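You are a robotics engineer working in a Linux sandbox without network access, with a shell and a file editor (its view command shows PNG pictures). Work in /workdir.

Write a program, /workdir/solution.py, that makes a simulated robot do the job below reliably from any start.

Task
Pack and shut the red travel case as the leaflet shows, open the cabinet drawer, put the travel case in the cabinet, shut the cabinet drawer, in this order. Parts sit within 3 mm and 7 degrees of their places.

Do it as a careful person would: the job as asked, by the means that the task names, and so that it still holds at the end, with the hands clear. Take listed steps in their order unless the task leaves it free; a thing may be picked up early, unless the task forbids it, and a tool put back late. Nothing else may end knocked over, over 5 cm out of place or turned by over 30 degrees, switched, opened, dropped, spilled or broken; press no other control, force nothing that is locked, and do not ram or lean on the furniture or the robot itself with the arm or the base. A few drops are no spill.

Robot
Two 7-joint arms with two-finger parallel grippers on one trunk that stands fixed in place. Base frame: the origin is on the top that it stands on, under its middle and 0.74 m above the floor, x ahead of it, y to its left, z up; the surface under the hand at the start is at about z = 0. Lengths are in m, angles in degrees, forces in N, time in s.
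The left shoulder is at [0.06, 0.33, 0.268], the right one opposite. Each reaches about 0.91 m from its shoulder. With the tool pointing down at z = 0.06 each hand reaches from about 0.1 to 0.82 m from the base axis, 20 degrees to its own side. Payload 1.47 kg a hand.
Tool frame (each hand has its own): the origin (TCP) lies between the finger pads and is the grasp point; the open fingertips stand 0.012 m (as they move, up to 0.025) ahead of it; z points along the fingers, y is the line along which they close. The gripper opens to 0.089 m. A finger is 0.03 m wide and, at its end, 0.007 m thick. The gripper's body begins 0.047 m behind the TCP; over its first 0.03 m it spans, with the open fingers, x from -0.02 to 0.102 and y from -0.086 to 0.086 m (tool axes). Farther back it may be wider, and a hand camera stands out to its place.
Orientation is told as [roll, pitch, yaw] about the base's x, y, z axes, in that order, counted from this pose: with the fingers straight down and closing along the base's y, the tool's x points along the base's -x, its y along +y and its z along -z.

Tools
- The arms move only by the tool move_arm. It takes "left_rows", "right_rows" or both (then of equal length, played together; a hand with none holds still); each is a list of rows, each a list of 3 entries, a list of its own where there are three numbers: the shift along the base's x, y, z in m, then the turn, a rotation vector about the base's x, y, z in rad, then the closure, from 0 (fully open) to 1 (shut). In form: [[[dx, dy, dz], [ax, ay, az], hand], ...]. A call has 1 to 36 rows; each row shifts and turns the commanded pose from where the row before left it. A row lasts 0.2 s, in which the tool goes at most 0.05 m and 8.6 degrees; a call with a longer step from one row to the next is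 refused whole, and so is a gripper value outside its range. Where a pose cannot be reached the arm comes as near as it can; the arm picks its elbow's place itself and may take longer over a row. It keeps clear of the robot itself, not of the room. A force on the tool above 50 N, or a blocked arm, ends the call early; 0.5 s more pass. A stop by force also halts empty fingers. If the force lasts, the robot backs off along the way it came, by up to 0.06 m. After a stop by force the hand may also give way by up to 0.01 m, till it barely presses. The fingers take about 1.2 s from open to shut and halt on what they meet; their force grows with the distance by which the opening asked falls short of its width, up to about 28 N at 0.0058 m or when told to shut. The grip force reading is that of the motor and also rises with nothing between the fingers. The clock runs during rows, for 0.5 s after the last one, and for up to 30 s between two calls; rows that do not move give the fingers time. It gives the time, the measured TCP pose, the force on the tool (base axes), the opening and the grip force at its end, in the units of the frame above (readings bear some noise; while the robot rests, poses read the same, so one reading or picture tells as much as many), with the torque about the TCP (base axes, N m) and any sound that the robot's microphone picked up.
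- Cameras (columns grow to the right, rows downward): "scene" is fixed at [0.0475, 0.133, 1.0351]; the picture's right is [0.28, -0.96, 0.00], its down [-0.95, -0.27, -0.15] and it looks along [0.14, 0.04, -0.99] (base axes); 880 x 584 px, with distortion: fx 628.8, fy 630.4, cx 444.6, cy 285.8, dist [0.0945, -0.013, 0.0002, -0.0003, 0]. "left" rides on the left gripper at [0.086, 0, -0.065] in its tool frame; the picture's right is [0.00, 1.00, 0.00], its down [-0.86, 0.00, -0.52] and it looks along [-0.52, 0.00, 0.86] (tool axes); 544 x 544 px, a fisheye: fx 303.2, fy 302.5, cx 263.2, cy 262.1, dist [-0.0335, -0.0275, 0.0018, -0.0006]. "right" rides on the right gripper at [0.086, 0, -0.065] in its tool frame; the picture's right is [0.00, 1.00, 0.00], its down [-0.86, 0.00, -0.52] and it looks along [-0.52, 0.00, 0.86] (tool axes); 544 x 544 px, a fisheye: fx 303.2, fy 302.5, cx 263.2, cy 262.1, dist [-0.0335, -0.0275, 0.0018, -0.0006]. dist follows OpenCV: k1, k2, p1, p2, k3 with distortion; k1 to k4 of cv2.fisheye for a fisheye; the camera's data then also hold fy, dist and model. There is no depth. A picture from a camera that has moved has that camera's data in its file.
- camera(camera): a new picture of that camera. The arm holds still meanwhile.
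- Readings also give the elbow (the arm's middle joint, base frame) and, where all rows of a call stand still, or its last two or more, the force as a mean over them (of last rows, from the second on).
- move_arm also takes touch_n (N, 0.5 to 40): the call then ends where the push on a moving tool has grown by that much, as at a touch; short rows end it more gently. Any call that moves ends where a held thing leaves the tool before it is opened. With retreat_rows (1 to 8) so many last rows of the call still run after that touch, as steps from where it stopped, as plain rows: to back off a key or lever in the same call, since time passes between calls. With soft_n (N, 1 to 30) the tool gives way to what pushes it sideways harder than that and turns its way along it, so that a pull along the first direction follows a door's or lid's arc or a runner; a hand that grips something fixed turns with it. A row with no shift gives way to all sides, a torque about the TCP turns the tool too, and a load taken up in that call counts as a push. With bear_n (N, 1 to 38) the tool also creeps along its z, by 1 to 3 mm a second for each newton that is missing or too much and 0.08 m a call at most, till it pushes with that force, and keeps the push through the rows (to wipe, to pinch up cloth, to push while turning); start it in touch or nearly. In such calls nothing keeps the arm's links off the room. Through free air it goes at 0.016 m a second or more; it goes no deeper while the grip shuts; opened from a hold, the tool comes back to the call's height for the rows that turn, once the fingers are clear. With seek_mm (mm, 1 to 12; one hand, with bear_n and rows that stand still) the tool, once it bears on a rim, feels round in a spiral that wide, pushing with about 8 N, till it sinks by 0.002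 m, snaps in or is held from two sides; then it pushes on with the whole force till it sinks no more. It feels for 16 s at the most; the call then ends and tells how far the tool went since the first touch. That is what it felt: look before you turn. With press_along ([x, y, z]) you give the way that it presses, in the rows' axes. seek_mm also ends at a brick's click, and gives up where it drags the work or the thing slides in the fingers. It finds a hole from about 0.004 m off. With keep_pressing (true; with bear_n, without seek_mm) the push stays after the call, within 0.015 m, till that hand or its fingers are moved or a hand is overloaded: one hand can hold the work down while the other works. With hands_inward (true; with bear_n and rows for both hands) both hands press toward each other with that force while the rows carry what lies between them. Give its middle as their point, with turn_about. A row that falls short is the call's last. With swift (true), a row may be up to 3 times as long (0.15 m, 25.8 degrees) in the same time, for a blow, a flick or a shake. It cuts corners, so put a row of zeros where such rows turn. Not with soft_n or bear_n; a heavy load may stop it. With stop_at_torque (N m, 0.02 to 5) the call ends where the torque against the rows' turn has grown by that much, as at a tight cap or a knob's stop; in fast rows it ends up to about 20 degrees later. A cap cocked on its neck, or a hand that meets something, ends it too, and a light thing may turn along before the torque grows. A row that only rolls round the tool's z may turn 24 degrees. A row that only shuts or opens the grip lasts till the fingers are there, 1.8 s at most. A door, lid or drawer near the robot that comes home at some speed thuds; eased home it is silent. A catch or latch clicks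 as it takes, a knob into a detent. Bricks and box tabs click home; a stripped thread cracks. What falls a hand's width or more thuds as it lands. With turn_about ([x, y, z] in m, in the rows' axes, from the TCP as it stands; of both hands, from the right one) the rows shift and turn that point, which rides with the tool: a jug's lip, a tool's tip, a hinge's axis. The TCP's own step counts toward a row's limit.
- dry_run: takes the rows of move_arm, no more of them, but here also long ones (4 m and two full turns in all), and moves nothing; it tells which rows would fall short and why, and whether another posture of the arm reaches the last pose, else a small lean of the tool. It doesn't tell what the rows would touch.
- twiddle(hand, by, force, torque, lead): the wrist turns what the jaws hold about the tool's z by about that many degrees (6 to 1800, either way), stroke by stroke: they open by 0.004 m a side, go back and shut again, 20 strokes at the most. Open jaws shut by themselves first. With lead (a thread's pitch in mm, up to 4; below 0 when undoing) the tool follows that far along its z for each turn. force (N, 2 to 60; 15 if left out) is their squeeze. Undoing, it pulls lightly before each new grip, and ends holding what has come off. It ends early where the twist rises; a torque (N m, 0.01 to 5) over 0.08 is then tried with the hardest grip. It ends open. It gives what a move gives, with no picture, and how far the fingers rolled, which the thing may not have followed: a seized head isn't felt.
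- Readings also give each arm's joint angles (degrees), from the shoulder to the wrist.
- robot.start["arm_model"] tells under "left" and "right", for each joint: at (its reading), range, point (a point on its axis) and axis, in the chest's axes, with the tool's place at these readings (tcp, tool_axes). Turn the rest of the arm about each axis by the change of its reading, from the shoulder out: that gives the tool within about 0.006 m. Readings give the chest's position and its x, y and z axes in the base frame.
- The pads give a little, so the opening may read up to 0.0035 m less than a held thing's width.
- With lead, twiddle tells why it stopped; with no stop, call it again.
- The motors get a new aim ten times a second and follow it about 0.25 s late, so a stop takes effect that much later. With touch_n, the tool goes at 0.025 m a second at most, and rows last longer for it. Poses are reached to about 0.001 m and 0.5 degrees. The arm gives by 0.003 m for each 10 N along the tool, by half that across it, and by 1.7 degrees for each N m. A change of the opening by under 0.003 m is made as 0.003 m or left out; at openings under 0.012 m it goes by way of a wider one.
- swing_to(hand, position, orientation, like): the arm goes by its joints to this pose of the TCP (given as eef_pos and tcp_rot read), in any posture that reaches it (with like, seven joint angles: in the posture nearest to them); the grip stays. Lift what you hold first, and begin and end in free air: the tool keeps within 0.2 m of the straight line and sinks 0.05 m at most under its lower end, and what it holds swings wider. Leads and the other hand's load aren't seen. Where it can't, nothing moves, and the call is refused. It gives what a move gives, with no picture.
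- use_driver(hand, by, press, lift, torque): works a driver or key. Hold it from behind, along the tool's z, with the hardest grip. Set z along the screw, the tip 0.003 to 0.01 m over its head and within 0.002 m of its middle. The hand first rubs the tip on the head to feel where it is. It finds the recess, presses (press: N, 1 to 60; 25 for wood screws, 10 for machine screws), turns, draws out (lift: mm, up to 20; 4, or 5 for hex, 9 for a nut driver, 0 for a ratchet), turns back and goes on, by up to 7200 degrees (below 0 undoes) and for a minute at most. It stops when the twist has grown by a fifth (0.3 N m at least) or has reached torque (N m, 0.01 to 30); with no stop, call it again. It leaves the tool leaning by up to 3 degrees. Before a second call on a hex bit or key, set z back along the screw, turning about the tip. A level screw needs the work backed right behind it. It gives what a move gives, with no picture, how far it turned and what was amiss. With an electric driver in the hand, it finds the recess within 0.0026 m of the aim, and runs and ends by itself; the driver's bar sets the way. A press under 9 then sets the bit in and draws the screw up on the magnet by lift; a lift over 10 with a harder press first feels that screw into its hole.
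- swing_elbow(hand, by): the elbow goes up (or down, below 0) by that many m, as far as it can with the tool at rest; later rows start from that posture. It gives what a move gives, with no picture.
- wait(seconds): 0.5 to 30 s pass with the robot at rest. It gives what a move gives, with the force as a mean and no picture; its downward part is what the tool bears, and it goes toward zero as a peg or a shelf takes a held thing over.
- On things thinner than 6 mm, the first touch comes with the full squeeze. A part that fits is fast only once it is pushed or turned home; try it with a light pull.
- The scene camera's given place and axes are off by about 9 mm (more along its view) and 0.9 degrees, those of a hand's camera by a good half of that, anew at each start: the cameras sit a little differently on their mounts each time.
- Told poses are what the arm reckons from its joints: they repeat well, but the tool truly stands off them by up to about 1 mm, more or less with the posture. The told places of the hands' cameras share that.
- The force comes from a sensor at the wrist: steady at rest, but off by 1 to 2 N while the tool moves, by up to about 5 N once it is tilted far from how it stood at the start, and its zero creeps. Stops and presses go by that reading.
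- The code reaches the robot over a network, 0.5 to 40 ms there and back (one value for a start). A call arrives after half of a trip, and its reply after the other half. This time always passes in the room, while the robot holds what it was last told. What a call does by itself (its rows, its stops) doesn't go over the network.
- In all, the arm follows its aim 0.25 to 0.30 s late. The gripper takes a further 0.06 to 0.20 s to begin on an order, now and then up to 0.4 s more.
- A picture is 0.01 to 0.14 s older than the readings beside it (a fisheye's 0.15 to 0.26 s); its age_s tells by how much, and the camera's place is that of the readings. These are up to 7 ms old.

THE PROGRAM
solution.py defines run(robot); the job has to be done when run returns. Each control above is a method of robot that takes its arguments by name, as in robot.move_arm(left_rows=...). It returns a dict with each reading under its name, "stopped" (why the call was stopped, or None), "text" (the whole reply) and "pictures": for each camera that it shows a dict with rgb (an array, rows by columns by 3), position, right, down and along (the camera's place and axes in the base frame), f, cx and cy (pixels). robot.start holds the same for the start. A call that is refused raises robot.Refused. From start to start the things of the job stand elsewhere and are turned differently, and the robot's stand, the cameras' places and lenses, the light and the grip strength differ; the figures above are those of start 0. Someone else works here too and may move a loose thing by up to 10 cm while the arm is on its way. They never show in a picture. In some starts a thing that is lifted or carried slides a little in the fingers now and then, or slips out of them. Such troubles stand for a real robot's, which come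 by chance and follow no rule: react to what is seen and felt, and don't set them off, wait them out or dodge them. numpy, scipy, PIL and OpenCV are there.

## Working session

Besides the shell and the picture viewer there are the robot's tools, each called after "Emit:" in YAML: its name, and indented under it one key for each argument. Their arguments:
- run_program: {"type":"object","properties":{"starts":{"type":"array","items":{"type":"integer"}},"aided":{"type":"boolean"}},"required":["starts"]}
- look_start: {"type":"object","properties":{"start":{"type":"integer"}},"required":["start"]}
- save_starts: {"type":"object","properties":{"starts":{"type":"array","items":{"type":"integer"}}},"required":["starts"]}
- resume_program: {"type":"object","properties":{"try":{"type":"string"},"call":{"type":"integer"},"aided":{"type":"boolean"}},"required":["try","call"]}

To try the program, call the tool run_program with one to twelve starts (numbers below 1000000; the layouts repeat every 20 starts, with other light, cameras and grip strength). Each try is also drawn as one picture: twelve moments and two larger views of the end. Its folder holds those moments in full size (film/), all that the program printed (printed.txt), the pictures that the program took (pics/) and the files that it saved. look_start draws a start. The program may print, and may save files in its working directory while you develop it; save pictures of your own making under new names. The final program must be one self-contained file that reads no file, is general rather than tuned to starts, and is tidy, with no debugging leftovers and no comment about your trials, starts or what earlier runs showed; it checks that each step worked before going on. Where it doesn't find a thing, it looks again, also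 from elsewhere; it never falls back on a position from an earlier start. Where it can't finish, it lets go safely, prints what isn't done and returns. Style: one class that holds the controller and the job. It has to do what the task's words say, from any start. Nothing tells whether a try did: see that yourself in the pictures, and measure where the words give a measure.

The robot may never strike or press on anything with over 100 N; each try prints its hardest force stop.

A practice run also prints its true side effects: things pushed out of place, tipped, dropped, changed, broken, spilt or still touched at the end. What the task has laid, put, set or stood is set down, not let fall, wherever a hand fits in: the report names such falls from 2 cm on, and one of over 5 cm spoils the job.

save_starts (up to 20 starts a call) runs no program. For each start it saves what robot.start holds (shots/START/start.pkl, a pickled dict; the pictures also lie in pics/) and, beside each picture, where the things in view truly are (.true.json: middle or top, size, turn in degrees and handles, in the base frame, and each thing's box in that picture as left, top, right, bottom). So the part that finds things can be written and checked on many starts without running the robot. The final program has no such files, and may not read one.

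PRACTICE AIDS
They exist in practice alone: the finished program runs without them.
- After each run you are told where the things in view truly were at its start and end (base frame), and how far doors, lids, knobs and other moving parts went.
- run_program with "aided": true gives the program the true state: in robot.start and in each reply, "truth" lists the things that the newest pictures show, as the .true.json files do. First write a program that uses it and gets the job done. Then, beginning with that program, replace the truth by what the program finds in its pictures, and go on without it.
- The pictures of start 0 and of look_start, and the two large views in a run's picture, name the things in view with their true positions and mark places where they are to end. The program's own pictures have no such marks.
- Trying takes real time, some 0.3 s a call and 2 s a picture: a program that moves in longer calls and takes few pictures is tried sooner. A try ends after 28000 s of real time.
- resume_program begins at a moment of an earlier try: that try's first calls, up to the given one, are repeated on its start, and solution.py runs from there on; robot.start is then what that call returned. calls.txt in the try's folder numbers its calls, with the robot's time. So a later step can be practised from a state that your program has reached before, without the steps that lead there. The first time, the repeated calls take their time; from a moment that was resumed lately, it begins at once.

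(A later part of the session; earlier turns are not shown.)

```bash
cd /workdir && grep -n "    def " dev/e_job.py; wc -l dev/a_head.py dev/b_geo.py dev/c_vis.py dev/d_plan.py dev/e_job.py; cat dev/t27.py
```

```text
5:    def __init__(self, robot):
25:    def pose(self, hand):
28:    def gap(self, hand):
31:    def bulk(self, hand):
36:    def rows(self, hand, poses, pace, turn_pace):
46:    def move(self, hand, poses, pace=45., touch=None):
63:    def trim(self, hand, tolerance=.3):
70:    def shove(self, hand, pose):
76:    def fingers(self, hand, gap):
82:    def reaches(self, hand, poses):
86:    def swing(self, hand, pose, joints, twist=0.):
93:    def swing_up(self, hand, x, y):
100:    def untwist(self, hand):
111:    def route(self, hand, goal, then=()):
126:    def crowding(self, hand, poses):
130:    def kept_low(self, hand, way):
136:    def travel(self, hand, goal, then=(), pace=45.):
144:    def approach(self, hand, plans, but=(), cost=0., pace=45.):
159:    def obstacles(self, *but):
162:    def park(self, hand):
166:    def make_way(self, hand):
174:    def touch_down(self, hand, pose):
180:    def grasp(self, hand, pose, gap, width, play=5.):
189:    def release(self, hand, gap, rise=40):
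194:    def take_along(self, hand, name):
200:    def lose(self, hand):
204:    def let_go(self):
215:    def back_off(self, hand):
229:    def picture(self, hand):
234:    def look(self, hand, point, span):
241:    def locate(self, hand, name, span=160, base=0.):
254:    def recognise(self, view, name, near, reach, base=0.):
263:    def follow_case(self, view):
271:    def survey(self, names=('case', 'rest', 'cabinet', 'leaflet')):
293:    def calibrate(self, hand):
317:    def tries_near(self, cases):
320:    def plan_table(self):
352:    def arrange(self):
368:    def move_case(self, goal):
385:    def carry(self, hand, name, goal, pose, height):
407:    def drag_rest(self, goal):
426:    def feel_level(self):
436:    def pack(self, tool):
458:    def pick(self, tool):
484:    def inspect(self, tool, least):
499:    def lift(self, tool, place):
510:    def pinch(self, tool, x, depth):
517:    def edgewise(self, tool):
520:    def surroundings(self, tool):
530:    def find(self, tool):
536:        def seek(centre, span, reach):
552:    def retrieve(self, tool, lie):
577:    def work_free(self, tool, lie, boxes, above):
590:    def put_on_table(self, x, flip):
602:    def turn_over(self, tool, quarters):
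626:    def take_over(self, hand, load):
632:    def put_on_rest(self, tool, x, flip=0):
639:    def tip_in_hand(self, view, tool):
649:    def lay(self, tool):
658:        def tip_at(inside, z, pitch=first, yaw=.7 * skew):
679:    def lie_of(self, tool):
695:    def push_home(self, tool):
717:    def case_held(self, forward):
733:    def push(self, tool, lie, goal):
767:    def drag(self, tool, lie, way, aside):
782:    def check_packing(self):
793:    def shut_case(self):
808:    def sight_case(self, hand):
824:    def make_room_for_lid(self):
846:    def raise_lid(self, hand):
863:    def lower_lid(self, hand):
879:    def press_lid(self, hand):
892:    def out(self):
895:    def read_drawer(self, hand):
911:    def nudge_cabinet(self):
926:    def clear_drawers_way(self):
947:    def slide_drawer(self, opening):
959:    def stroke(self, goal, aside=0., back=0.):
980:    def sight_shut_case(self, hand):
995:    def put(self, hand, base, goal, floor, height):
1009:    def stow_case(self):
1027:    def tidy_up(self):
1034:    def steps(self):
1049:    def recover(self, afresh):
1056:    def run(self):
  127 dev/a_head.py
  192 dev/b_geo.py
  250 dev/c_vis.py
  164 dev/d_plan.py
 1073 dev/e_job.py
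 1806 total
exec(open('dev/t1.py').read())
np.set_printoptions(precision=0)
for i in range(20):
    j=Job.__new__(Job); j.things=TT(i); j.things['drawer']=j.things['cabinet']; j.tried=[]
    c,r=j.plan_table(); f=j.obstacles('case','rest')
    over=holder(c,-72,25); away=by(over,[0,0,45]); low=holder(c,-72,13)
    path=np.linspace(away,low,8)
    sp=lambda p: np.linalg.norm(posture('left',p)[0])
    print(i,'case',c,'pack %.0f'%packing_room(c,f),'room away %.0f'%room('left',away,{}),'clear %.0f'%hand_clearance(path,f).min(),'span %.0f'%sp(away),'pick %.0f'%picking_room(r,f),'lid %.0f'%max(lid_room(h,c[None],f)[0] for h in SIDE),'rest d',r-j.things['rest'])
```

```bash
cd /workdir && cat dev/a_head.py dev/b_geo.py
```

```text
"""Pack the manicure set, shut its travel case and put the case away in the cabinet drawer.

Lengths are in mm and angles in degrees. A place is (x, y, yaw) on the table. A pose is
(x, y, z, yaw, pitch, roll) of a TCP: with all angles zero the fingers point down and the hand's
camera is on the side of the robot; a positive pitch raises the camera.
"""
from collections import namedtuple
from contextlib import contextmanager, suppress
from functools import partial
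from itertools import product

import cv2
import numpy as np
from scipy.ndimage import gaussian_filter1d, map_coordinates
from scipy.optimize import least_squares
from scipy.spatial.transform import Rotation

Setback = RuntimeError

# ---------------------------------------------------------------------------------- the robot

SHOULDER = {'left': np.array([60., 330, 268]), 'right': np.array([60., -330, 268])}
OTHER = {'left': 'right', 'right': 'left'}
SIDE = {'left': 1, 'right': -1}
PARK = {'left': np.array([245., 680, 210, -118, 0, 0]), 'right': np.array([210., -610, 300, 118, 0, 0])}
LOOKOUTS = [('right', 300, -170), ('left', 300, 250), ('right', 330, -400), ('left', 330, 470),
            ('right', 240, -60), ('left', 240, 100)]
COLUMNS = [(60, 330, 62), (60, -330, 62), (10, 0, 55)]  # x, y, radius
HAND_BALLS = np.array([[0, 0, 8, 17], [0, 42, -66, 30], [0, -42, -66, 30], [50, 0, -62, 24], [86, 0, -65, 21],
                       [0, 0, -120, 42], [0, 0, -180, 46], [0, 0, -247, 50]], float)  # x, y, z, radius
CAMERA = np.array([86., 0, -65])
SIGHT = np.array([-.309, 0, .951])  # the line of sight through the picture's free part
FULL_GAP = 88.8
FINGER = 7.  # thickness at the tip
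PINCH = 20.5  # how far ahead of the TCP a tool is taken over from the other hand

# --------------------------------------------------------------------------------- the things

# The case's frame lies on the middle of its hinge, with y toward the lid. As the leaflet shows,
# each tool ends centred under the loop of its lane with its tip toward -x, the lid's tools first.
LOOP_X, LOOP_MOUTH = -22., -16.5
LID_FLOOR, BASE_FLOOR, RIM, HINGE, SHUT_HEIGHT = 6.7, 5., 13.4, 13.7, 27.5
HALF = 29.  # from the hinge to the middle of the shut case
RAIL_TOP = 18.
DRAWER_TRAVEL, DRAWER_FLOOR = 135., 23.5
BODY_PITCHES = (0, 12, 25)  # of a grip across the shut case

# lane: y in the case; berth: y on the rest; profile: (x, half width) from the tip to the rear;
# grip and heel: x and height at which the fingertips hold and push the tool; feed: depth in the
# loop, first and last pitch and skew with which it is laid, so that the fingers clear the walls.
Tool = namedtuple('Tool', 'name lane floor berth length width height profile grip heel feed')
TOOLS = [
    Tool('cuticle pusher', 45.3, LID_FLOOR, -48, 80, 6, 4,
         [(-39.5, 1.2), (-34.5, 2.7), (-22.5, 1.2), (-16.5, 3), (24.5, 3), (27.5, 1.2), (34.5, 2), (40.5, .3)],
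         (30, -.8), (24, 1.3), (19, -7, -2, -4.5)),
    Tool('ear pick', 28.8, LID_FLOOR, 48, 74, 5, 4,
         [(-37, .8), (-32, 2), (-29, .9), (-15, .9), (-9, 2.5), (36, 2.5), (37, 1.5)],
         (37.5, -1.8), (37, .5), (21, -7, -2.5, 0)),
    Tool('nail file', 12.3, LID_FLOOR, -16, 80, 9, 4,
         [(-40, .3), (-32, 3), (-25, 4), (-10, 4.4), (35, 4.6), (40, 2)],
         (41, -1), (39.5, .5), (20, -7.5, -2.5, 5)),
    Tool('fingernail clipper', -12.3, BASE_FLOOR, -80, 52, 10, 7,
         [(-26, 1.5), (-20, 3.2), (-10, 4.6), (0, 5), (26, 5)],
         (30, 2.7), (26, .8), (5, -10, -10, 0)),
    Tool('toenail clipper', -45.3, BASE_FLOOR, 16, 62, 12, 7,
         [(-31, 2), (-23, 4), (-12, 5.5), (0, 6), (31, 6)],
         (35, 2.7), (31, .8), (5, -8, -8, 0)),
    Tool('tweezers', -28.8, BASE_FLOOR, 80, 78, 8, 5,
         [(-38, 1.8), (-29, 3.3), (-19, 4.1), (16, 4.1), (40, 1.3)],
         (22, -.6), (39, .5), (14, -6, -2, 0)),
]

# Boxes for keeping clear of things: half length along x, lowest y, highest y, top.
SOLIDS = {'case': [(70, -57, 57, 15)], 'shut case': [(70, -29, 29, 28)], 'rest': [(40, -100, 100, 25)],
          'cabinet': [(129, -94, 94, 92)], 'drawer': [(108, -89, 60, 63), (121, -89, -72, 77), (11, -118, -89, 55)]}


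def rectangle(x0, x1, y0, y1):
    return np.array([[x0, y0], [x1, y0], [x1, y1], [x0, y1]], float)


def outline(corners, low, high, facing=1):
    """Stations (x, y, normal x, normal y, low z, high z) on the sides of a polygon."""
    stations = []
    for a, b in zip(corners, np.roll(corners, -1, 0)):
        length = np.linalg.norm(b - a)
        x, y = (b - a) / length
        stations += [[*(a + s * np.array([x, y])), facing * y, -facing * x, low, high]
                     for s in np.linspace(9, length - 9, 20 if length > 100 else 12)]
    return np.array(stations)


def leaflet_strip(up, columns, half, weight):
    """A level strip of the leaflet's leaning face, that far up from its lower edge."""
    y = .47 * up - 96.5
    return Layer('pink', .88 * up, [rectangle(x - half, x + half, y - 5, y + 5) for x in columns], weight, 0)


# How things look from above: the cell of the finest search and layers of colour. A layer with a
# rim also asks that its colour ends at its polygons.
Layer = namedtuple('Layer', 'colour height polygons weight rim')
HALVES = [rectangle(-67.4, 67.4, 3.15, 54.2), rectangle(-67.4, 67.4, -54.2, -3.15)]
CABINET_TOP = rectangle(-126, 126, -91.5, 91.5)
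PATTERNS = {
    'case': (1, [Layer('red', 11, HALVES, 1, 10), Layer('black', 10, [rectangle(-27, -17, -52, 52)], .3, 0)]),
    'shut case': (1, [Layer('red', 22, [rectangle(-69, 69, -27.5, 27.5)], 1, 10)]),
    'rest': (1, [Layer('brown', 6, [rectangle(-40, 40, -100, 100)], 1, 10),
                 Layer('blue', 22, [rectangle(-36, 36, 77, 83)], .3, 0)]),
    **dict.fromkeys(('cabinet', 'shut cabinet'), (2, [Layer('orange', 92, [CABINET_TOP], 1, 25)])),
    'drawer': (.5, [Layer('warm', 73, [rectangle(-110, 110, 0, 6)], 1, 0),
                    Layer('warm', 73, [rectangle(-110, 110, -6, 0)], -1, 0)]),
    'knob': (.5, [Layer('golden', 44, [rectangle(-11, 11, -6, 6)], 1, 4)]),
    'leaflet': (2, [leaflet_strip(up, (-133, 0, 133), 45, .25) for up in (48, 95, 172, 205)]
                + [leaflet_strip(up, (0,), 200, -.3) for up in (8, 137)]
                + [leaflet_strip(up, (-200, -67, 67, 200), 8, -.3) for up in (72, 190)]),
}
PATTERNS.update({tool.name: (.4, [Layer('blue' if tool.name == 'tweezers' else 'light', .7 * tool.height, [
    np.array(tool.profile + [(x, -y) for x, y in tool.profile[::-1]], float)], 1, 2)]) for tool in TOOLS})

SPREADS = {'cabinet': 80, 'leaflet': 60}  # how far these may be turned from facing the robot

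# Sharp edges for exact fits: the colour that ends at them, and their stations. A drawer that is
# nearly shut would pass for the cabinet's front edge, so the back edge serves then.
EDGES = {'case': ('green', np.vstack([outline(half, 11.7, RIM, -1) for half in HALVES])),
         'cabinet': ('orange', np.array([s for s in outline(CABINET_TOP, 86, 92) if s[1] < 30])),
         'shut cabinet': ('orange', np.array([s for s in outline(CABINET_TOP + [0, -1], 86, 92) if s[1] > -90]))}


# ----------------------------------------------------------------------------------- geometry

def at(place, x=0., y=0., z=0., yaw=0., pitch=0., roll=0.):
    """Poses given in the frame of a place, in the base frame. All arguments broadcast."""
    place = np.asarray(place, float)
    cos, sin = np.cos(np.radians(place[..., 2])), np.sin(np.radians(place[..., 2]))
    return np.stack(np.broadcast_arrays(place[..., 0] + cos * x - sin * y, place[..., 1] + sin * x + cos * y,
                                        z, place[..., 2] + yaw, pitch, roll), -1)


def shifted(place, x=0., y=0., yaw=0.):
    return at(place, x, y, 0., yaw)[..., [0, 1, 3]]


def local(place, points):
    """x and y of points in the frame of a place."""
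    cos, sin = np.cos(np.radians(place[..., 2])), np.sin(np.radians(place[..., 2]))
    x, y = points[..., 0] - place[..., 0], points[..., 1] - place[..., 1]
    return cos * x + sin * y, cos * y - sin * x


def axes(pose):
    turn = Rotation.from_euler('ZYX', pose[..., 3:].reshape(-1, 3), degrees=True)
    return (turn.as_matrix() * [-1, 1, -1]).reshape(pose.shape[:-1] + (3, 3))


def by(pose, point):
    """The pose that brings this point of the tool frame to where `pose` has the TCP."""
    return np.concatenate([pose[..., :3] - axes(pose) @ np.asarray(point, float), pose[..., 3:]], -1)


def raised(pose, height):
    return pose + np.multiply.outer(height, [0, 0, 1, 0, 0, 0])


def wrap(angle):
    return (angle + 180) % 360 - 180


def remoteness(places, place):
    """How far places are from one, a degree counting as much as a millimetre."""
    return np.linalg.norm(places[..., :2] - place[:2], axis=-1) + abs(wrap(places[..., 2] - place[2]))


def ramp(value, zero, one):
    return np.clip((value - zero) / (one - zero), 0, 1)


def dot(a, b):
    return (a * b).sum(-1)


def unit(vector):
    return vector / (np.linalg.norm(vector, axis=-1, keepdims=True) + 1e-9)


def grid(*values):
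    """All combinations of the values, one array for each argument."""
    return np.array(list(product(*values)), float).T


def fingertip(gap):
    """How far the fingertips stand ahead of the TCP."""
    return 25.2 - (gap - 18) ** 2 / 390


def footprint(name, place):
    """Points on the table around a thing."""
    half, y0, y1, _ = SOLIDS[name][0]
    x, y = grid(np.linspace(-half, half, 4), np.linspace(y0, y1, 4))
    return at(np.asarray(place)[..., None, :], x, y)[..., :3]


def distance(points, name, place):
    """From points to a thing; below zero inside it."""
    x, y = local(place, points)
    z = points[..., 2] + 0 * x
    if name == 'leaflet':
        return np.max([abs(x) - 210, z - 265, .47 * z - .88 * (y + 97)], 0)
    sides = np.array([[abs(x) - half, np.maximum(y0 - y, y - y1), z - top] for half, y0, y1, top in SOLIDS[name]])
    return (np.linalg.norm(np.maximum(sides, 0), axis=1) + np.minimum(sides.max(1), 0)).min(0)


def clearance(points, things, columns=COLUMNS):
    """From points to the nearest of these things and the robot's columns."""
    shoulder = 15 * ramp(points[..., 2], 110, 150)
    return np.min([np.hypot(points[..., 0] - x, points[..., 1] - y) - radius - shoulder for x, y, radius in columns]
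                  + [distance(points, name, place) for name, place in things.items()], 0, initial=1e3)


def relief(case, rest):
    """What a dropped tool can come to lie on, as boxes (place, x0, x1, y0, y1, low, high)."""
    return ([(case, -70, 70, -57, 0, 0, BASE_FLOOR), (case, -70, 70, 0, 57, 0, LID_FLOOR)]
            + [(case, x - 2, x + 2, -56, 56, 0, RIM) for x in (-68.5, 68.5)]
            + [(case, -69, 69, y - half, y + half, 0, RIM) for y, half in ((-55.5, 2), (0, 3), (55.5, 2))]
            + [(rest, -40, 40, -100, 100, 0, 6)]
            + [(rest, x - 3, x + 3, -100, 100, 0, RAIL_TOP) for x in (-17.5, 17.5)])


def ground(points, boxes):
    """The height of what lies under points."""
    heights = []
    for place, x0, x1, y0, y1, _, high in boxes:
        x, y = local(place, points)
        heights.append(high * ((x0 < x) & (x < x1) & (y0 < y) & (y < y1)))
    return np.max(heights, 0)


def settled(places, length, boxes):
    """The height of the middle and the rise per mm of rods (x, y, yaw, point of balance) that lie on boxes."""
    x, balance = np.linspace(2, length / 2, 11), places[:, 3:]
    before, behind = (ground(at(places[:, None], np.clip(balance + side * x, -length / 2, length / 2)), boxes)
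                      for side in (-1, 1))
    rise = (behind[:, None] - before[..., None]) / (x + x[:, None])
    height = (before[..., None] + rise * x[:, None]).reshape(len(places), -1)
    rise = rise.reshape(height.shape)[np.arange(len(places)), height.argmax(1)]
    return height.max(1) - rise * balance[:, 0], rise


def hand_balls(pose, load=()):
    """Centres and radii of balls that cover a hand and the points that it holds (tool frame)."""
    balls = np.array([*HAND_BALLS, *([*point, 0] for point in load)])
    return pose[..., None, :3] + np.einsum('...ij,kj->...ki', axes(pose), balls[:, :3]), balls[:, 3]


def hand_clearance(pose, things, load=(), columns=()):
    """From a hand to the nearest thing or column."""
    centres, radii = hand_balls(pose, load)
    return (clearance(centres, things, columns) - radii).min(-1)


def hands_apart(poses, other):
    (centres, radii), (others, _) = hand_balls(poses), hand_balls(other)
    return (np.linalg.norm(centres[..., None, :] - others, axis=-1) - radii[:, None] - radii).min((-1, -2))


def posture(hand, pose):
    """With the elbow up: the wrist from the shoulder, the wrist's bend, and the last joint's angle."""
    frame = axes(pose)
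    ahead = frame[..., 2]
    flange = pose[..., :3] - 246.7 * ahead - SHOULDER[hand]
    forearm = flange * [1, 1, 0]
    for _ in range(5):
        outward = unit(forearm - dot(forearm, ahead)[..., None] * ahead)
        wrist = flange - 76 * outward
        span = np.linalg.norm(wrist, axis=-1, keepdims=True)
        rise = np.arcsin(unit(wrist)[..., 2:]) + np.arccos(np.clip((span ** 2 - 34786) / (595.4 * span), -1, 1))
        elbow = 297.7 * (np.cos(rise) * unit(wrist * [1, 1, 0]) + np.sin(rise) * [0, 0, 1])
        forearm = unit(wrist - elbow) - [0, 0, .2]
    bend = np.arccos(np.clip(dot(unit(forearm), ahead), -1, 1))
    twist = np.arctan2(-dot(outward, frame[..., 1]), dot(outward, frame[..., 0]))
    return wrist, np.degrees(bend), np.degrees(twist)


def room(hand, pose, things, load=()):
    """The least margin of a pose to the arm's limits, to the rest of the robot and to things."""
    wrist, bend, twist = posture(hand, pose)
    span = np.linalg.norm(wrist, axis=-1)
    columns = COLUMNS + [(*SHOULDER[OTHER[hand]][:2], 77)]
    return np.min([span - 140, 635 - span, 2 * (bend - 10), 2 * (165 - bend), 2 * (172 - abs(twist)),
                   hand_clearance(pose, things, load, columns),
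                   clearance(wrist + SHOULDER[hand], things, columns) - 52], 0)


def bearing(hand, points):
    return np.degrees(np.arctan2(points[..., 1] - SHOULDER[hand][1], points[..., 0] - SHOULDER[hand][0]))


def winding(hand, pose):
    """A pose's angles with the yaw told from the shoulder, on the branch that the last joint takes."""
    twist = posture(hand, pose)[2]
    return np.r_[twist + wrap(bearing(hand, pose) - pose[3] - 180 - twist), pose[4:]]


def routes(hand, start, goal):
    """Ways that rise from one pose, go level and sink to another, with their costs: dearer if they
    go higher or lower than the higher end, are bowed, or turn first or last instead of on the way."""
    first, last = winding(hand, start), winding(hand, goal)
    way = goal[:2] - start[:2]
    steps = np.linspace(0, 1, int(max(np.linalg.norm(way) / 40, abs(last - first).max() / 7.5)) + 2)[:, None]
    timings = [(steps, steps, 0), (np.vstack([0 * steps, steps]), np.vstack([steps, 1 + 0 * steps]), 2),
               (np.vstack([steps, 1 + 0 * steps]), np.vstack([0 * steps, steps]), 2)]
    low, high = sorted((start[2], goal[2]))
    heights = np.r_[high + np.array([0, 15, 35, 70, 120, 190, 270]), np.arange(low, high - 30, 50)]
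    for height, bow, (gone, turned, cost) in product(heights, (0, 100, -100), timings):
        points = start[:2] + gone * way + bow * np.sin(np.pi * gone) * unit(way[::-1] * [-1, 1])
        angles = first + turned * (last - first)
        angles[:, 0] = bearing(hand, points) - angles[:, 0] - 180
        up, down = (raised(end, np.arange(45, height - end[2], 45)) for end in (start, goal))
        yield (np.vstack([up, np.c_[points, np.full(len(points), height), angles], down[::-1]]),
               cost + abs(height - high) / 40 + abs(bow) / 30)
```

```bash
cd /workdir && sed -n 1,435p dev/e_job.py
```

```text
class Job:
    """The controller of the two arms and the steps of the job."""

    def __init__(self, robot):
        self.robot = robot
        self.readings = robot.start
        self.aim = {hand: self.pose(hand) for hand in SIDE}
        self.opening = {hand: self.gap(hand) for hand in SIDE}
        self.mount = {hand: np.zeros(6) for hand in SIDE}
        self.load = {hand: [] for hand in SIDE}  # points of what a hand holds, in its tool frame
        self.level = 0.  # the table's height as the right arm tells it
        self.things = {}  # the places of all that stands on the table
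        self.homes = {}  # where things stood that had to be moved aside
        self.laid = set()  # the tools that lie in their lanes
        self.portraits = {}  # how the tools first looked on the rest
        self.lost = []  # places at which something left a hand
        self.tried = []  # places of the case at which the work on it has been taken up in vain
        self.balked = []  # hands that could not bring the case to a place
        self.setbacks = 0  # in the present step
        self.chance = np.random.default_rng(0)

    # ------------------------------------------------------------------------------ controller

    def pose(self, hand):
        return np.r_[1000 * np.array(self.readings[hand + '_eef_pos']), self.readings[hand + '_tcp_rot'][::-1]]

    def gap(self, hand):
        return 1000 * self.readings[hand + '_finger_gap']

    def bulk(self, hand):
        """The outer corners of the fingertips and the points of what they hold, in the tool frame."""
        half, tip = self.opening[hand] / 2 + FINGER, fingertip(self.opening[hand])
        return [*product((15, -15), (half, -half), [tip]), *self.load[hand]]

    def rows(self, hand, poses, pace, turn_pace):
        rows, last = [], self.aim[hand]
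        closure = float(np.clip(1 - self.opening[hand] / FULL_GAP, 0, 1))
        for pose in poses:
            shift, turn = pose[:3] - last[:3], Rotation.from_matrix(axes(pose) @ axes(last).T).as_rotvec()
            count = int(max(np.linalg.norm(shift) / pace, np.degrees(np.linalg.norm(turn)) / turn_pace)) + 1
            rows += [[(shift / count / 1000).tolist(), (turn / count).tolist(), closure]] * count
            last = pose
        return rows

    def move(self, hand, poses, pace=45., touch=None):
        """Go through poses at so many mm a row. With touch, stop at that force and tell whether it came."""
        poses = np.atleast_2d(poses)
        rows = self.rows(hand, poses, pace, min(pace, 8.3))
        self.aim[hand] = poses[-1]
        for first in range(0, len(rows), 36):
            limits = {'touch_n': touch} if touch else {}
            reply = self.readings = self.robot.move_arm(**{hand + '_rows': rows[first:first + 36]}, **limits)
            if reply['stopped'] or 'short by' in reply['text']:
                self.aim[hand] = self.pose(hand)
                if touch and 'as much as was asked' in str(reply['stopped']):
                    return True
                if 'left the tool' in str(reply['stopped']) and len(self.load[hand]):
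                    self.lose(hand)
                raise Setback(f"the {hand} arm stopped: {reply['stopped'] or 'out of reach'}")
        return False

    def trim(self, hand, tolerance=.3):
        """Take out what the tool still stands off its aim."""
        goal, pose = self.aim[hand], self.pose(hand)
        if np.linalg.norm(goal[:3] - pose[:3]) > tolerance:
            self.aim[hand] = pose
            self.move(hand, goal)

    def shove(self, hand, pose):
        """Go level to a pose against friction, making up for what the arm gives, and ease off there."""
        for _ in range(3):
            self.move(hand, self.aim[hand] + (pose - self.pose(hand)) * [1, 1, 0, 0, 0, 0], 2)
        self.move(hand, np.r_[self.pose(hand)[:2], self.aim[hand][2:]], 3)

    def fingers(self, hand, gap):
        if gap != self.opening[hand]:
            self.opening[hand] = gap
            self.move(hand, self.aim[hand])
        return self.gap(hand)

    def reaches(self, hand, poses):
        poses = poses[np.unique(np.linspace(0, len(poses) - 1, 36).round().astype(int))]
        return 'short' not in self.robot.dry_run(**{hand + '_rows': self.rows(hand, poses, np.inf, np.inf)})['text']

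    def swing(self, hand, pose, joints, twist=0.):
        """Go to a pose by the joints, with that twist in the upper arm and the last four joints near these."""
        azimuth = bearing(hand, posture(hand, pose)[0] + SHOULDER[hand])
        self.readings = self.robot.swing_to(hand=hand, like=[-SIDE[hand] * azimuth - twist, 0, twist, *joints],
                                            position=(pose[:3] / 1000).tolist(), orientation=pose[:2:-1].tolist())
        self.aim[hand] = self.pose(hand)

    def swing_up(self, hand, x, y):
        """Rise above all things, and swing to look down from there with the arm in a plain posture."""
        with suppress(Setback):
            self.move(hand, raised(self.aim[hand], max(330 - self.aim[hand][2], 0)))
        pose = np.array([x, y, 330., 180, 15, 0])
        self.swing(hand, pose, [110, 0, 80, -SIDE[hand] * bearing(hand, pose)])

    def untwist(self, hand):
        """Undo the twist that the upper arm gathers as it moves, which would narrow its reach.
        The hand strays meanwhile, so it first rises, the higher the more twist there is."""
        joints, pose = self.readings[hand + '_joint angles'], self.aim[hand]
        if abs(joints[2]) > 45 and not len(self.load[hand]):
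            free = max(hand_clearance(pose, self.things, self.bulk(hand)), 20)
            rise = max(60 - free, min(4 * abs(joints[2]) - 130, 300) - pose[2], 0)
            with suppress(Setback, self.robot.Refused):
                self.move(hand, raised(pose, rise))
                self.swing(hand, self.aim[hand], joints[3:])

    def route(self, hand, goal, then=()):
        """A way to a pose over the top of things, or None unless that and the poses to follow are in reach."""
        ways, other, bulk = [], self.aim[OTHER[hand]], self.bulk(hand)
        worst = max(22, 18 - room(hand, self.aim[hand], self.things, bulk))
        for way, cost in routes(hand, self.aim[hand], goal):
            apart = hands_apart(way, other) - min(hands_apart(self.aim[hand], other) - 8, 25)
            lack = np.maximum(10 - np.minimum(room(hand, way, self.things, bulk), apart), 0)
            cruise = way[way[:, 2] == way[:, 2].max()]
            if lack.max() < worst and hand_clearance(cruise, self.things, bulk).min() > 1:
                ways.append((cost + lack.max() + lack.mean() + self.crowding(hand, cruise).max(), way))
        ways = [way for _, way in sorted(ways, key=lambda entry: entry[0])[:5]]
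        low = [self.kept_low(hand, way) for way in ways[:3]]
        ways = ([*way, goal] for way in (low + ways if len(self.load[hand]) else ways + low))
        return next((way for way in ways if self.reaches(hand, np.array([*way, *then]))), None)

    def crowding(self, hand, poses):
        """How much poses lack of a wide berth round the tall things, whose corners may jut in between them."""
        return np.maximum(28 - hand_clearance(poses, self.obstacles('case', 'shut case', 'rest'), self.bulk(hand)), 0)

    def kept_low(self, hand, way):
        """A way that rises only where it has to."""
        low = raised(way, np.minimum(self.aim[hand][2] - way[:, 2], 0))
        count = np.cumprod((room(hand, low, self.things, self.bulk(hand)) > 4) & (self.crowding(hand, low) < 8)).sum()
        return [*low[:count], *way[count - 1:]] if count else way

    def travel(self, hand, goal, then=(), pace=45.):
        """Go to a pose if there is a route, and tell whether there was."""
        way = self.route(hand, goal, then)
        if way:
            self.move(hand, way, pace)
            self.trim(hand, 1.2)
        return bool(way)

    def approach(self, hand, plans, but=(), cost=0., pace=45.):
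        """Of several plans (option, step, pose), go to the start of the best one and give its index.
        After setbacks, chance has a growing say among those that have room, so that tries differ."""
        self.untwist(hand)
        plans = np.array(plans, ndmin=3)
        turn = np.array([abs(winding(hand, plan[0]) - winding(hand, self.aim[hand])).max() for plan in plans])
        margins = np.minimum(room(hand, plans, self.obstacles(*but)).min(1),
                             hand_clearance(plans[:, 0], self.obstacles(*but), self.bulk(hand)[:4], COLUMNS))
        luck = self.chance.uniform(0, 2 * max(self.setbacks - 1, 0), len(plans)) * (margins > 5)
        order = np.argsort(cost + turn / 30 - np.minimum(margins, 15) - luck)
        for index in order[margins[order] > -12][:6]:
            if self.travel(hand, plans[index, 0], plans[index, 1:], pace):
                return index
        raise Setback(f'the {hand} arm finds no way there')

    def obstacles(self, *but):
        return {name: place for name, place in self.things.items() if name not in but}

    def park(self, hand):
        if np.linalg.norm(self.aim[hand][:3] - PARK[hand][:3]) > 20:
            self.approach(hand, PARK[hand])

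    def make_way(self, hand):
        """Park the other arm for a hand's work at the drawer. If that is near the left shoulder,
        turn the shoulder ahead, which takes its housing out of the right hand's way."""
        self.park(OTHER[hand])
        free = distance(SHOULDER['left'] * [1, 1, 0], 'drawer', shifted(self.things['cabinet'], 0, -DRAWER_TRAVEL))
        if hand == 'right' and free < 110 and self.readings['left_joint angles'][0] < -20:
            self.swing('left', PARK['left'], [116, -10, 80, 8], -35)

    def touch_down(self, hand, pose):
        """Feel for a surface that the tool should meet at this pose; give the height at the touch."""
        if self.move(hand, raised(pose, 4), 5, touch=2) or not self.move(hand, raised(pose, -5), 1, touch=1.5):
            raise Setback('a surface is not where it seems')
        return self.pose(hand)[2]

    def grasp(self, hand, pose, gap, width, play=5.):
        """Come down on a thing with the fingers at that gap, and close them on its width."""
        self.fingers(hand, gap)
        if self.move(hand, pose, 5, touch=3) and np.linalg.norm(self.aim[hand][:3] - pose[:3]) > play:
            raise Setback('the fingers met something on the way down')
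        if not max(width - 4, .8) < self.fingers(hand, 0) < width + 2.5:
            self.release(hand, gap)
            raise Setback('the grip missed')

    def release(self, hand, gap, rise=40):
        self.load[hand] = []
        self.fingers(hand, gap)
        self.move(hand, raised(self.aim[hand], np.array([12, rise])), 12)

    def take_along(self, hand, name):
        """Count a thing to the hand that has grasped it, no longer to the table."""
        points = footprint(name, self.things[name])
        self.load[hand] = (points - self.aim[hand][:3]) @ axes(self.aim[hand])
        return self.things.pop(name)

    def lose(self, hand):
        self.load[hand] = []
        self.lost.append(by(self.aim[hand], [-30, 0, -20])[[0, 1, 3]])

    def let_go(self):
        """Draw the hands back, an empty one first, and set down what is held where it is."""
        for hand in sorted(SIDE, key=lambda hand: len(self.load[hand])):
            self.aim[hand] = self.pose(hand)
            if len(self.load[hand]):
                self.move(hand, raised(self.aim[hand], 27 - self.aim[hand][2]), 4, touch=3)
                self.lose(hand)
            if self.aim[hand][2] < 200:
                self.fingers(hand, self.opening[hand] or self.gap(hand) + 8)
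                self.back_off(hand)

    def back_off(self, hand):
        """Draw a hand back along its fingers and up. If the arm can't, take the roomiest steps that it can."""
        try:
            self.move(hand, withdrawal(self.aim[hand], 45), 12)
        except Setback:
            x, y, rise, lean = grid((0, 35, -35), (0, 35, -35), (10, 40), (1, .7))
            for _ in range(3):
                now = self.aim[hand]
                poses = at(now[[0, 1, 3]], x, y, now[2] + rise, 0, *np.outer(now[4:], lean))
                poses = poses[np.argsort(-room(hand, poses, self.things, self.bulk(hand)) - rise / 2)]
                self.move(hand, next((pose for pose in poses if self.reaches(hand, pose[None])), now), 12, touch=5)

    # --------------------------------------------------------------------------------- looking

    def picture(self, hand):
        self.readings = self.robot.wait(seconds=.6)
        picture = self.robot.camera(camera=hand)['pictures'][hand]
        return make_view(picture, self.pose(hand), self.gap(hand), self.mount[hand])

    def look(self, hand, point, span):
        """A view from straight above a point, with little turning of the hand."""
        turn, pitch = grid(range(-180, 180, 20), (18, 6, 30))
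        poses = by(at([*point[:2], self.aim[hand][3]], 0, 0, point[2] + span, turn, pitch), CAMERA)
        self.approach(hand, poses[:, None], cost=abs(pitch - 18) / 4)
        return self.picture(hand)

    def locate(self, hand, name, span=160, base=0.):
        """Look closely at a thing, following it if it has been moved. Gives the last view."""
        for far in (0, 1, 0, 1, 0):
            known = self.things[name]
            view = self.look(hand, [*known[:2], base + 10], span + 150 * far)
            place = self.recognise(view, name, known, 60 + 100 * far, base)
            if place is not None:
                self.things[name] = place
                if not far and np.linalg.norm(place[:2] - known[:2]) < 30:
                    return view
        self.survey([name])
        raise Setback(f'the {name} was not where it had been')

    def recognise(self, view, name, near, reach, base=0.):
        """The place of a thing if a view shows it within a reach of a place, else None."""
        place, score = match([view], name, near, reach, 60, base)
        if score < .3:
            return None
        if name in EDGES:
            place, _ = fit(view, name, place, not view['mount'].any()) or (None, None)
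        return place

    def follow_case(self, view):
        """Update the open case's place from a view, or from a new one. Gives the view that showed it."""
        place = self.recognise(view, 'case', self.things['case'], 25)
        if place is None:
            return self.locate('right', 'case')
        self.things['case'] = place
        return view

    def survey(self, names=('case', 'rest', 'cabinet', 'leaflet')):
        """Find things from high above, from more places as long as one of them is in doubt."""
        fresh = self.readings is self.robot.start
        views = [make_view(self.robot.start['pictures'][hand], self.aim[hand], self.gap(hand), self.mount[hand])
                 for hand in SIDE if fresh]
        found = {name: (None, .25) for name in names}
        for count, (hand, x, y) in enumerate(LOOKOUTS):
            if count > 1 or not fresh:
                self.park(OTHER[hand])
            self.swing_up(hand, x, y)
            views.append(self.picture(hand))
            for name, some in product(names, (views, views[-1:])):
                sighted = match(some, name, np.array([400., 0, -90]), (600, 350), SPREADS.get(name, 180))
                found[name] = max(found[name], sighted, key=lambda entry: entry[1])
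            self.things.update({name: place for name, (place, _) in found.items() if place is not None})
            if count > 0 and min(score for _, score in found.values()) > .42:
                break
        missing = [name for name, (place, _) in found.items() if place is None]
        if missing:
            raise Setback('not to be seen: ' + ', '.join(missing))
        self.things.setdefault('drawer', self.things['cabinet'])

    def calibrate(self, hand):
        """Find how the hand's camera truly sits, from views of the open case from all sides."""
        self.park(OTHER[hand])
        self.mount[hand][:] = 0
        self.locate(hand, 'case', 190)
        views, traces = [], []
        for twist, span, pitch, aside in ((260, 170, 18, 55), (260, 170, 18, -55), (180, 240, 18, 0),
                                          (100, 170, 18, 55), (100, 170, 18, -55), (150, 150, 0, 0)):
            point = np.r_[self.things['case'][:2], 10]
            turn, lean = grid((0, 20, -20, 45, -45), (0, 12, -12, 25, -25))
            poses = by(sighting(point, span, bearing(hand, point) - twist + turn, pitch + lean), [0, aside, 0])
            self.approach(hand, poses[:, None], cost=abs(turn) / 8 + abs(lean) / 4)
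            views.append(self.picture(hand))
            found = fit(views[-1], 'case', match(views[-1:], 'case', self.things['case'], 20, 5)[0], 1)
            if not found:
                raise Setback('the case does not show clearly')
            traces.append(found[1])
        place, mount, misfit = solve(views, traces, self.things['case'], self.mount[hand], 1, .5)
        if misfit > .45:
            raise Setback('the views of the case disagree')
        self.things['case'], self.mount[hand][:] = place, mount

    # ----------------------------------------------------------------------------- making room

    def tries_near(self, cases):
        return sum(remoteness(cases, place) < 40 for place in self.tried)

    def plan_table(self):
        """Places for the case and the rest at which the hands have room, moving both little and
        not carrying the case over the tools."""
        fixed, case, rest = self.obstacles('case', 'rest'), self.things['case'], self.things['rest']
        cases = np.vstack([case, spots(range(-140, -39, 10))])
        case_worth = np.minimum(packing_room(cases, fixed), 22) - 100 * (abs(wrap(cases[:, 2] + 90)) > 51)
        case_worth += np.clip(np.max([lid_room(hand, cases, fixed) for hand in SIDE], 0), 0, 20) / 3
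        case_worth -= 8 * ramp(cases[:, 1], 100, 200) + 5 * self.tries_near(cases)
        case_worth[0] += 4
        rests = np.vstack([rest, rest + grid(range(-100, 241, 20), range(-300, 161, 20), range(-60, 61, 20)).T])
        rests = rests[(picking_room(rests, fixed) > 0) | (np.arange(len(rests)) == 0)]
        slides = sweep(rest, rests)
        dragging = np.max([room('right', rest_grip(slides, end, flip), fixed).min(1)
                           for end, flip in product((1, -1), (0, 180))], 0)
        dragging = np.minimum(dragging, clearance(footprint('rest', slides[:, 1:]), fixed).min((1, 2)) + 5)
        dragging[0] = np.inf
        rest_worth = np.minimum(np.minimum(picking_room(rests, fixed), dragging), 22)
        rest_worth -= np.linalg.norm((rests - rest) * [1, 1, 3], axis=1) / 50
        rest_worth[0] += 8
        cases, case_worth = cases[case_worth > 0], case_worth[case_worth > 0]
        keep = np.argsort(-rest_worth)[:300]
        rests, rest_worth = rests[keep], rest_worth[keep]
        if not len(cases):
            raise Setback('there is no room to work at the case')
        apart = np.array([distance(footprint('case', cases), 'rest', place).min(-1) for place in rests])
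        path = at(sweep(case, cases))
        passing = np.maximum([distance(path, 'rest', place).min(-1) for place in rests],
                             distance(path, 'rest', rest).min(-1))
        worth = rest_worth[:, None] + case_worth + np.minimum(apart - 30, 0) + np.minimum(passing - 55, 0) / 4
        r, c = np.unravel_index(worth.argmax(), worth.shape)
        return cases[c], rests[r]

    def arrange(self):
        """Bring the case and the rest to where the two hands can work on them."""
        self.park('left')
        self.locate('right', 'rest', 230)
        case, rest = self.plan_table()
        if np.linalg.norm(rest - self.things['rest']) > 1:
            swept = footprint('rest', sweep(self.things['rest'], rest)).reshape(-1, 3)
            if distance(swept, 'case', self.things['case']).min() < 15:
                asides = np.vstack([case, spots(case[2:])])
                free = np.min([distance(swept, 'case', asides[:, None]).min(-1) - 10,
                               room('right', hinge_grip(asides, 5, 0), self.obstacles('case')),
                               clearance(footprint('case', asides), self.obstacles('case')).min(-1)], 0)
                self.move_case(asides[np.argmax(np.minimum(free, 15) - np.linalg.norm(asides - case, axis=1) / 50)])
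            self.drag_rest(rest)
        self.move_case(case)

    def move_case(self, goal):
        """Carry the open case by its hinge, beside the tools if it holds any."""
        for _ in range(3):
            self.locate('right', 'case')
            off = self.things['case'] - goal
            if np.linalg.norm(off[:2]) < 8 and abs(wrap(off[2])) < 5:
                return
            x, flip = grid((38,) if len(self.laid) > 2 else (5, 38, -48), (0, 180))
            here, there = hinge_grip(self.things['case'], x, flip), hinge_grip(goal, x, flip)
            plans = np.stack([raised(here, 25), here], 1)
            ending = np.minimum(room('right', there, self.obstacles('case')), 15)
            index = self.approach('right', plans, ['case'], abs(x) / 10 - ending)
            self.grasp('right', here[index], 26, 7)
            self.carry('right', 'case', goal, there[index], 15)
            self.release('right', 22)
        raise Setback('the case does not stay where it is put')

    def carry(self, hand, name, goal, pose, height):
        """Lift the grasped case, take it to a place and lower it till it stands. If the arm can't
        bring it there, take it back."""
        width, start, origin = self.gap(hand), self.aim[hand], self.take_along(hand, name)
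        hover = partial(self.approach, hand, but=['drawer', 'cabinet'], pace=25)
        try:
            self.move(hand, raised(start, 12), 5)
            hover(raised(pose, height))
            if abs(self.gap(hand) - width) > 3:
                raise Setback('the case has slipped')
            self.move(hand, raised(pose, -2), 3, touch=3)
        except Setback:
            if len(self.load[hand]):
                self.balked.append(hand)
                goal, pose = origin, start
                hover(raised(pose, height))
                self.move(hand, raised(pose, -2), 3, touch=3)
                self.release(hand, width + 8)
            raise
        finally:
            self.things[name] = goal + np.r_[self.aim[hand][:2] - pose[:2], self.aim[hand][3] - pose[3]]

    def drag_rest(self, goal):
        """Slide the rest over the table by the end of its rails."""
        for _ in range(3):
            self.locate('right', 'rest', 230)
            start = self.things['rest']
            goal = np.r_[goal[:2], start[2] + wrap(2 * (goal[2] - start[2])) / 2]
            if np.linalg.norm(start - goal) < 8:
                return
            plans = [rest_grip(sweep(start, goal), end, flip) for end, flip in product((1, -1), (0, 180))]
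            plan = plans[self.approach('right', [[raised(plan[0], 30), *plan] for plan in plans], ['rest'])]
            self.grasp('right', plan[0], 62, 41)
            self.homes.setdefault('rest', start)
            self.things['rest'] = goal
            self.move('right', plan, 5, touch=12)
            self.release('right', 55)
        raise Setback('the rest does not stay where it is put')

    # --------------------------------------------------------------------------------- packing

    def feel_level(self):
        """Touch the floor of the case, to know heights as the right arm tells them."""
        self.park('left')
        self.locate('right', 'case')
        self.fingers('right', 0)
        pose = at(self.things['case'], 35, -29, BASE_FLOOR + fingertip(0))
        self.approach('right', [raised(pose, 20), pose], ['case'])
        self.level = self.touch_down('right', pose) - pose[2]
        self.release('right', 30)
```

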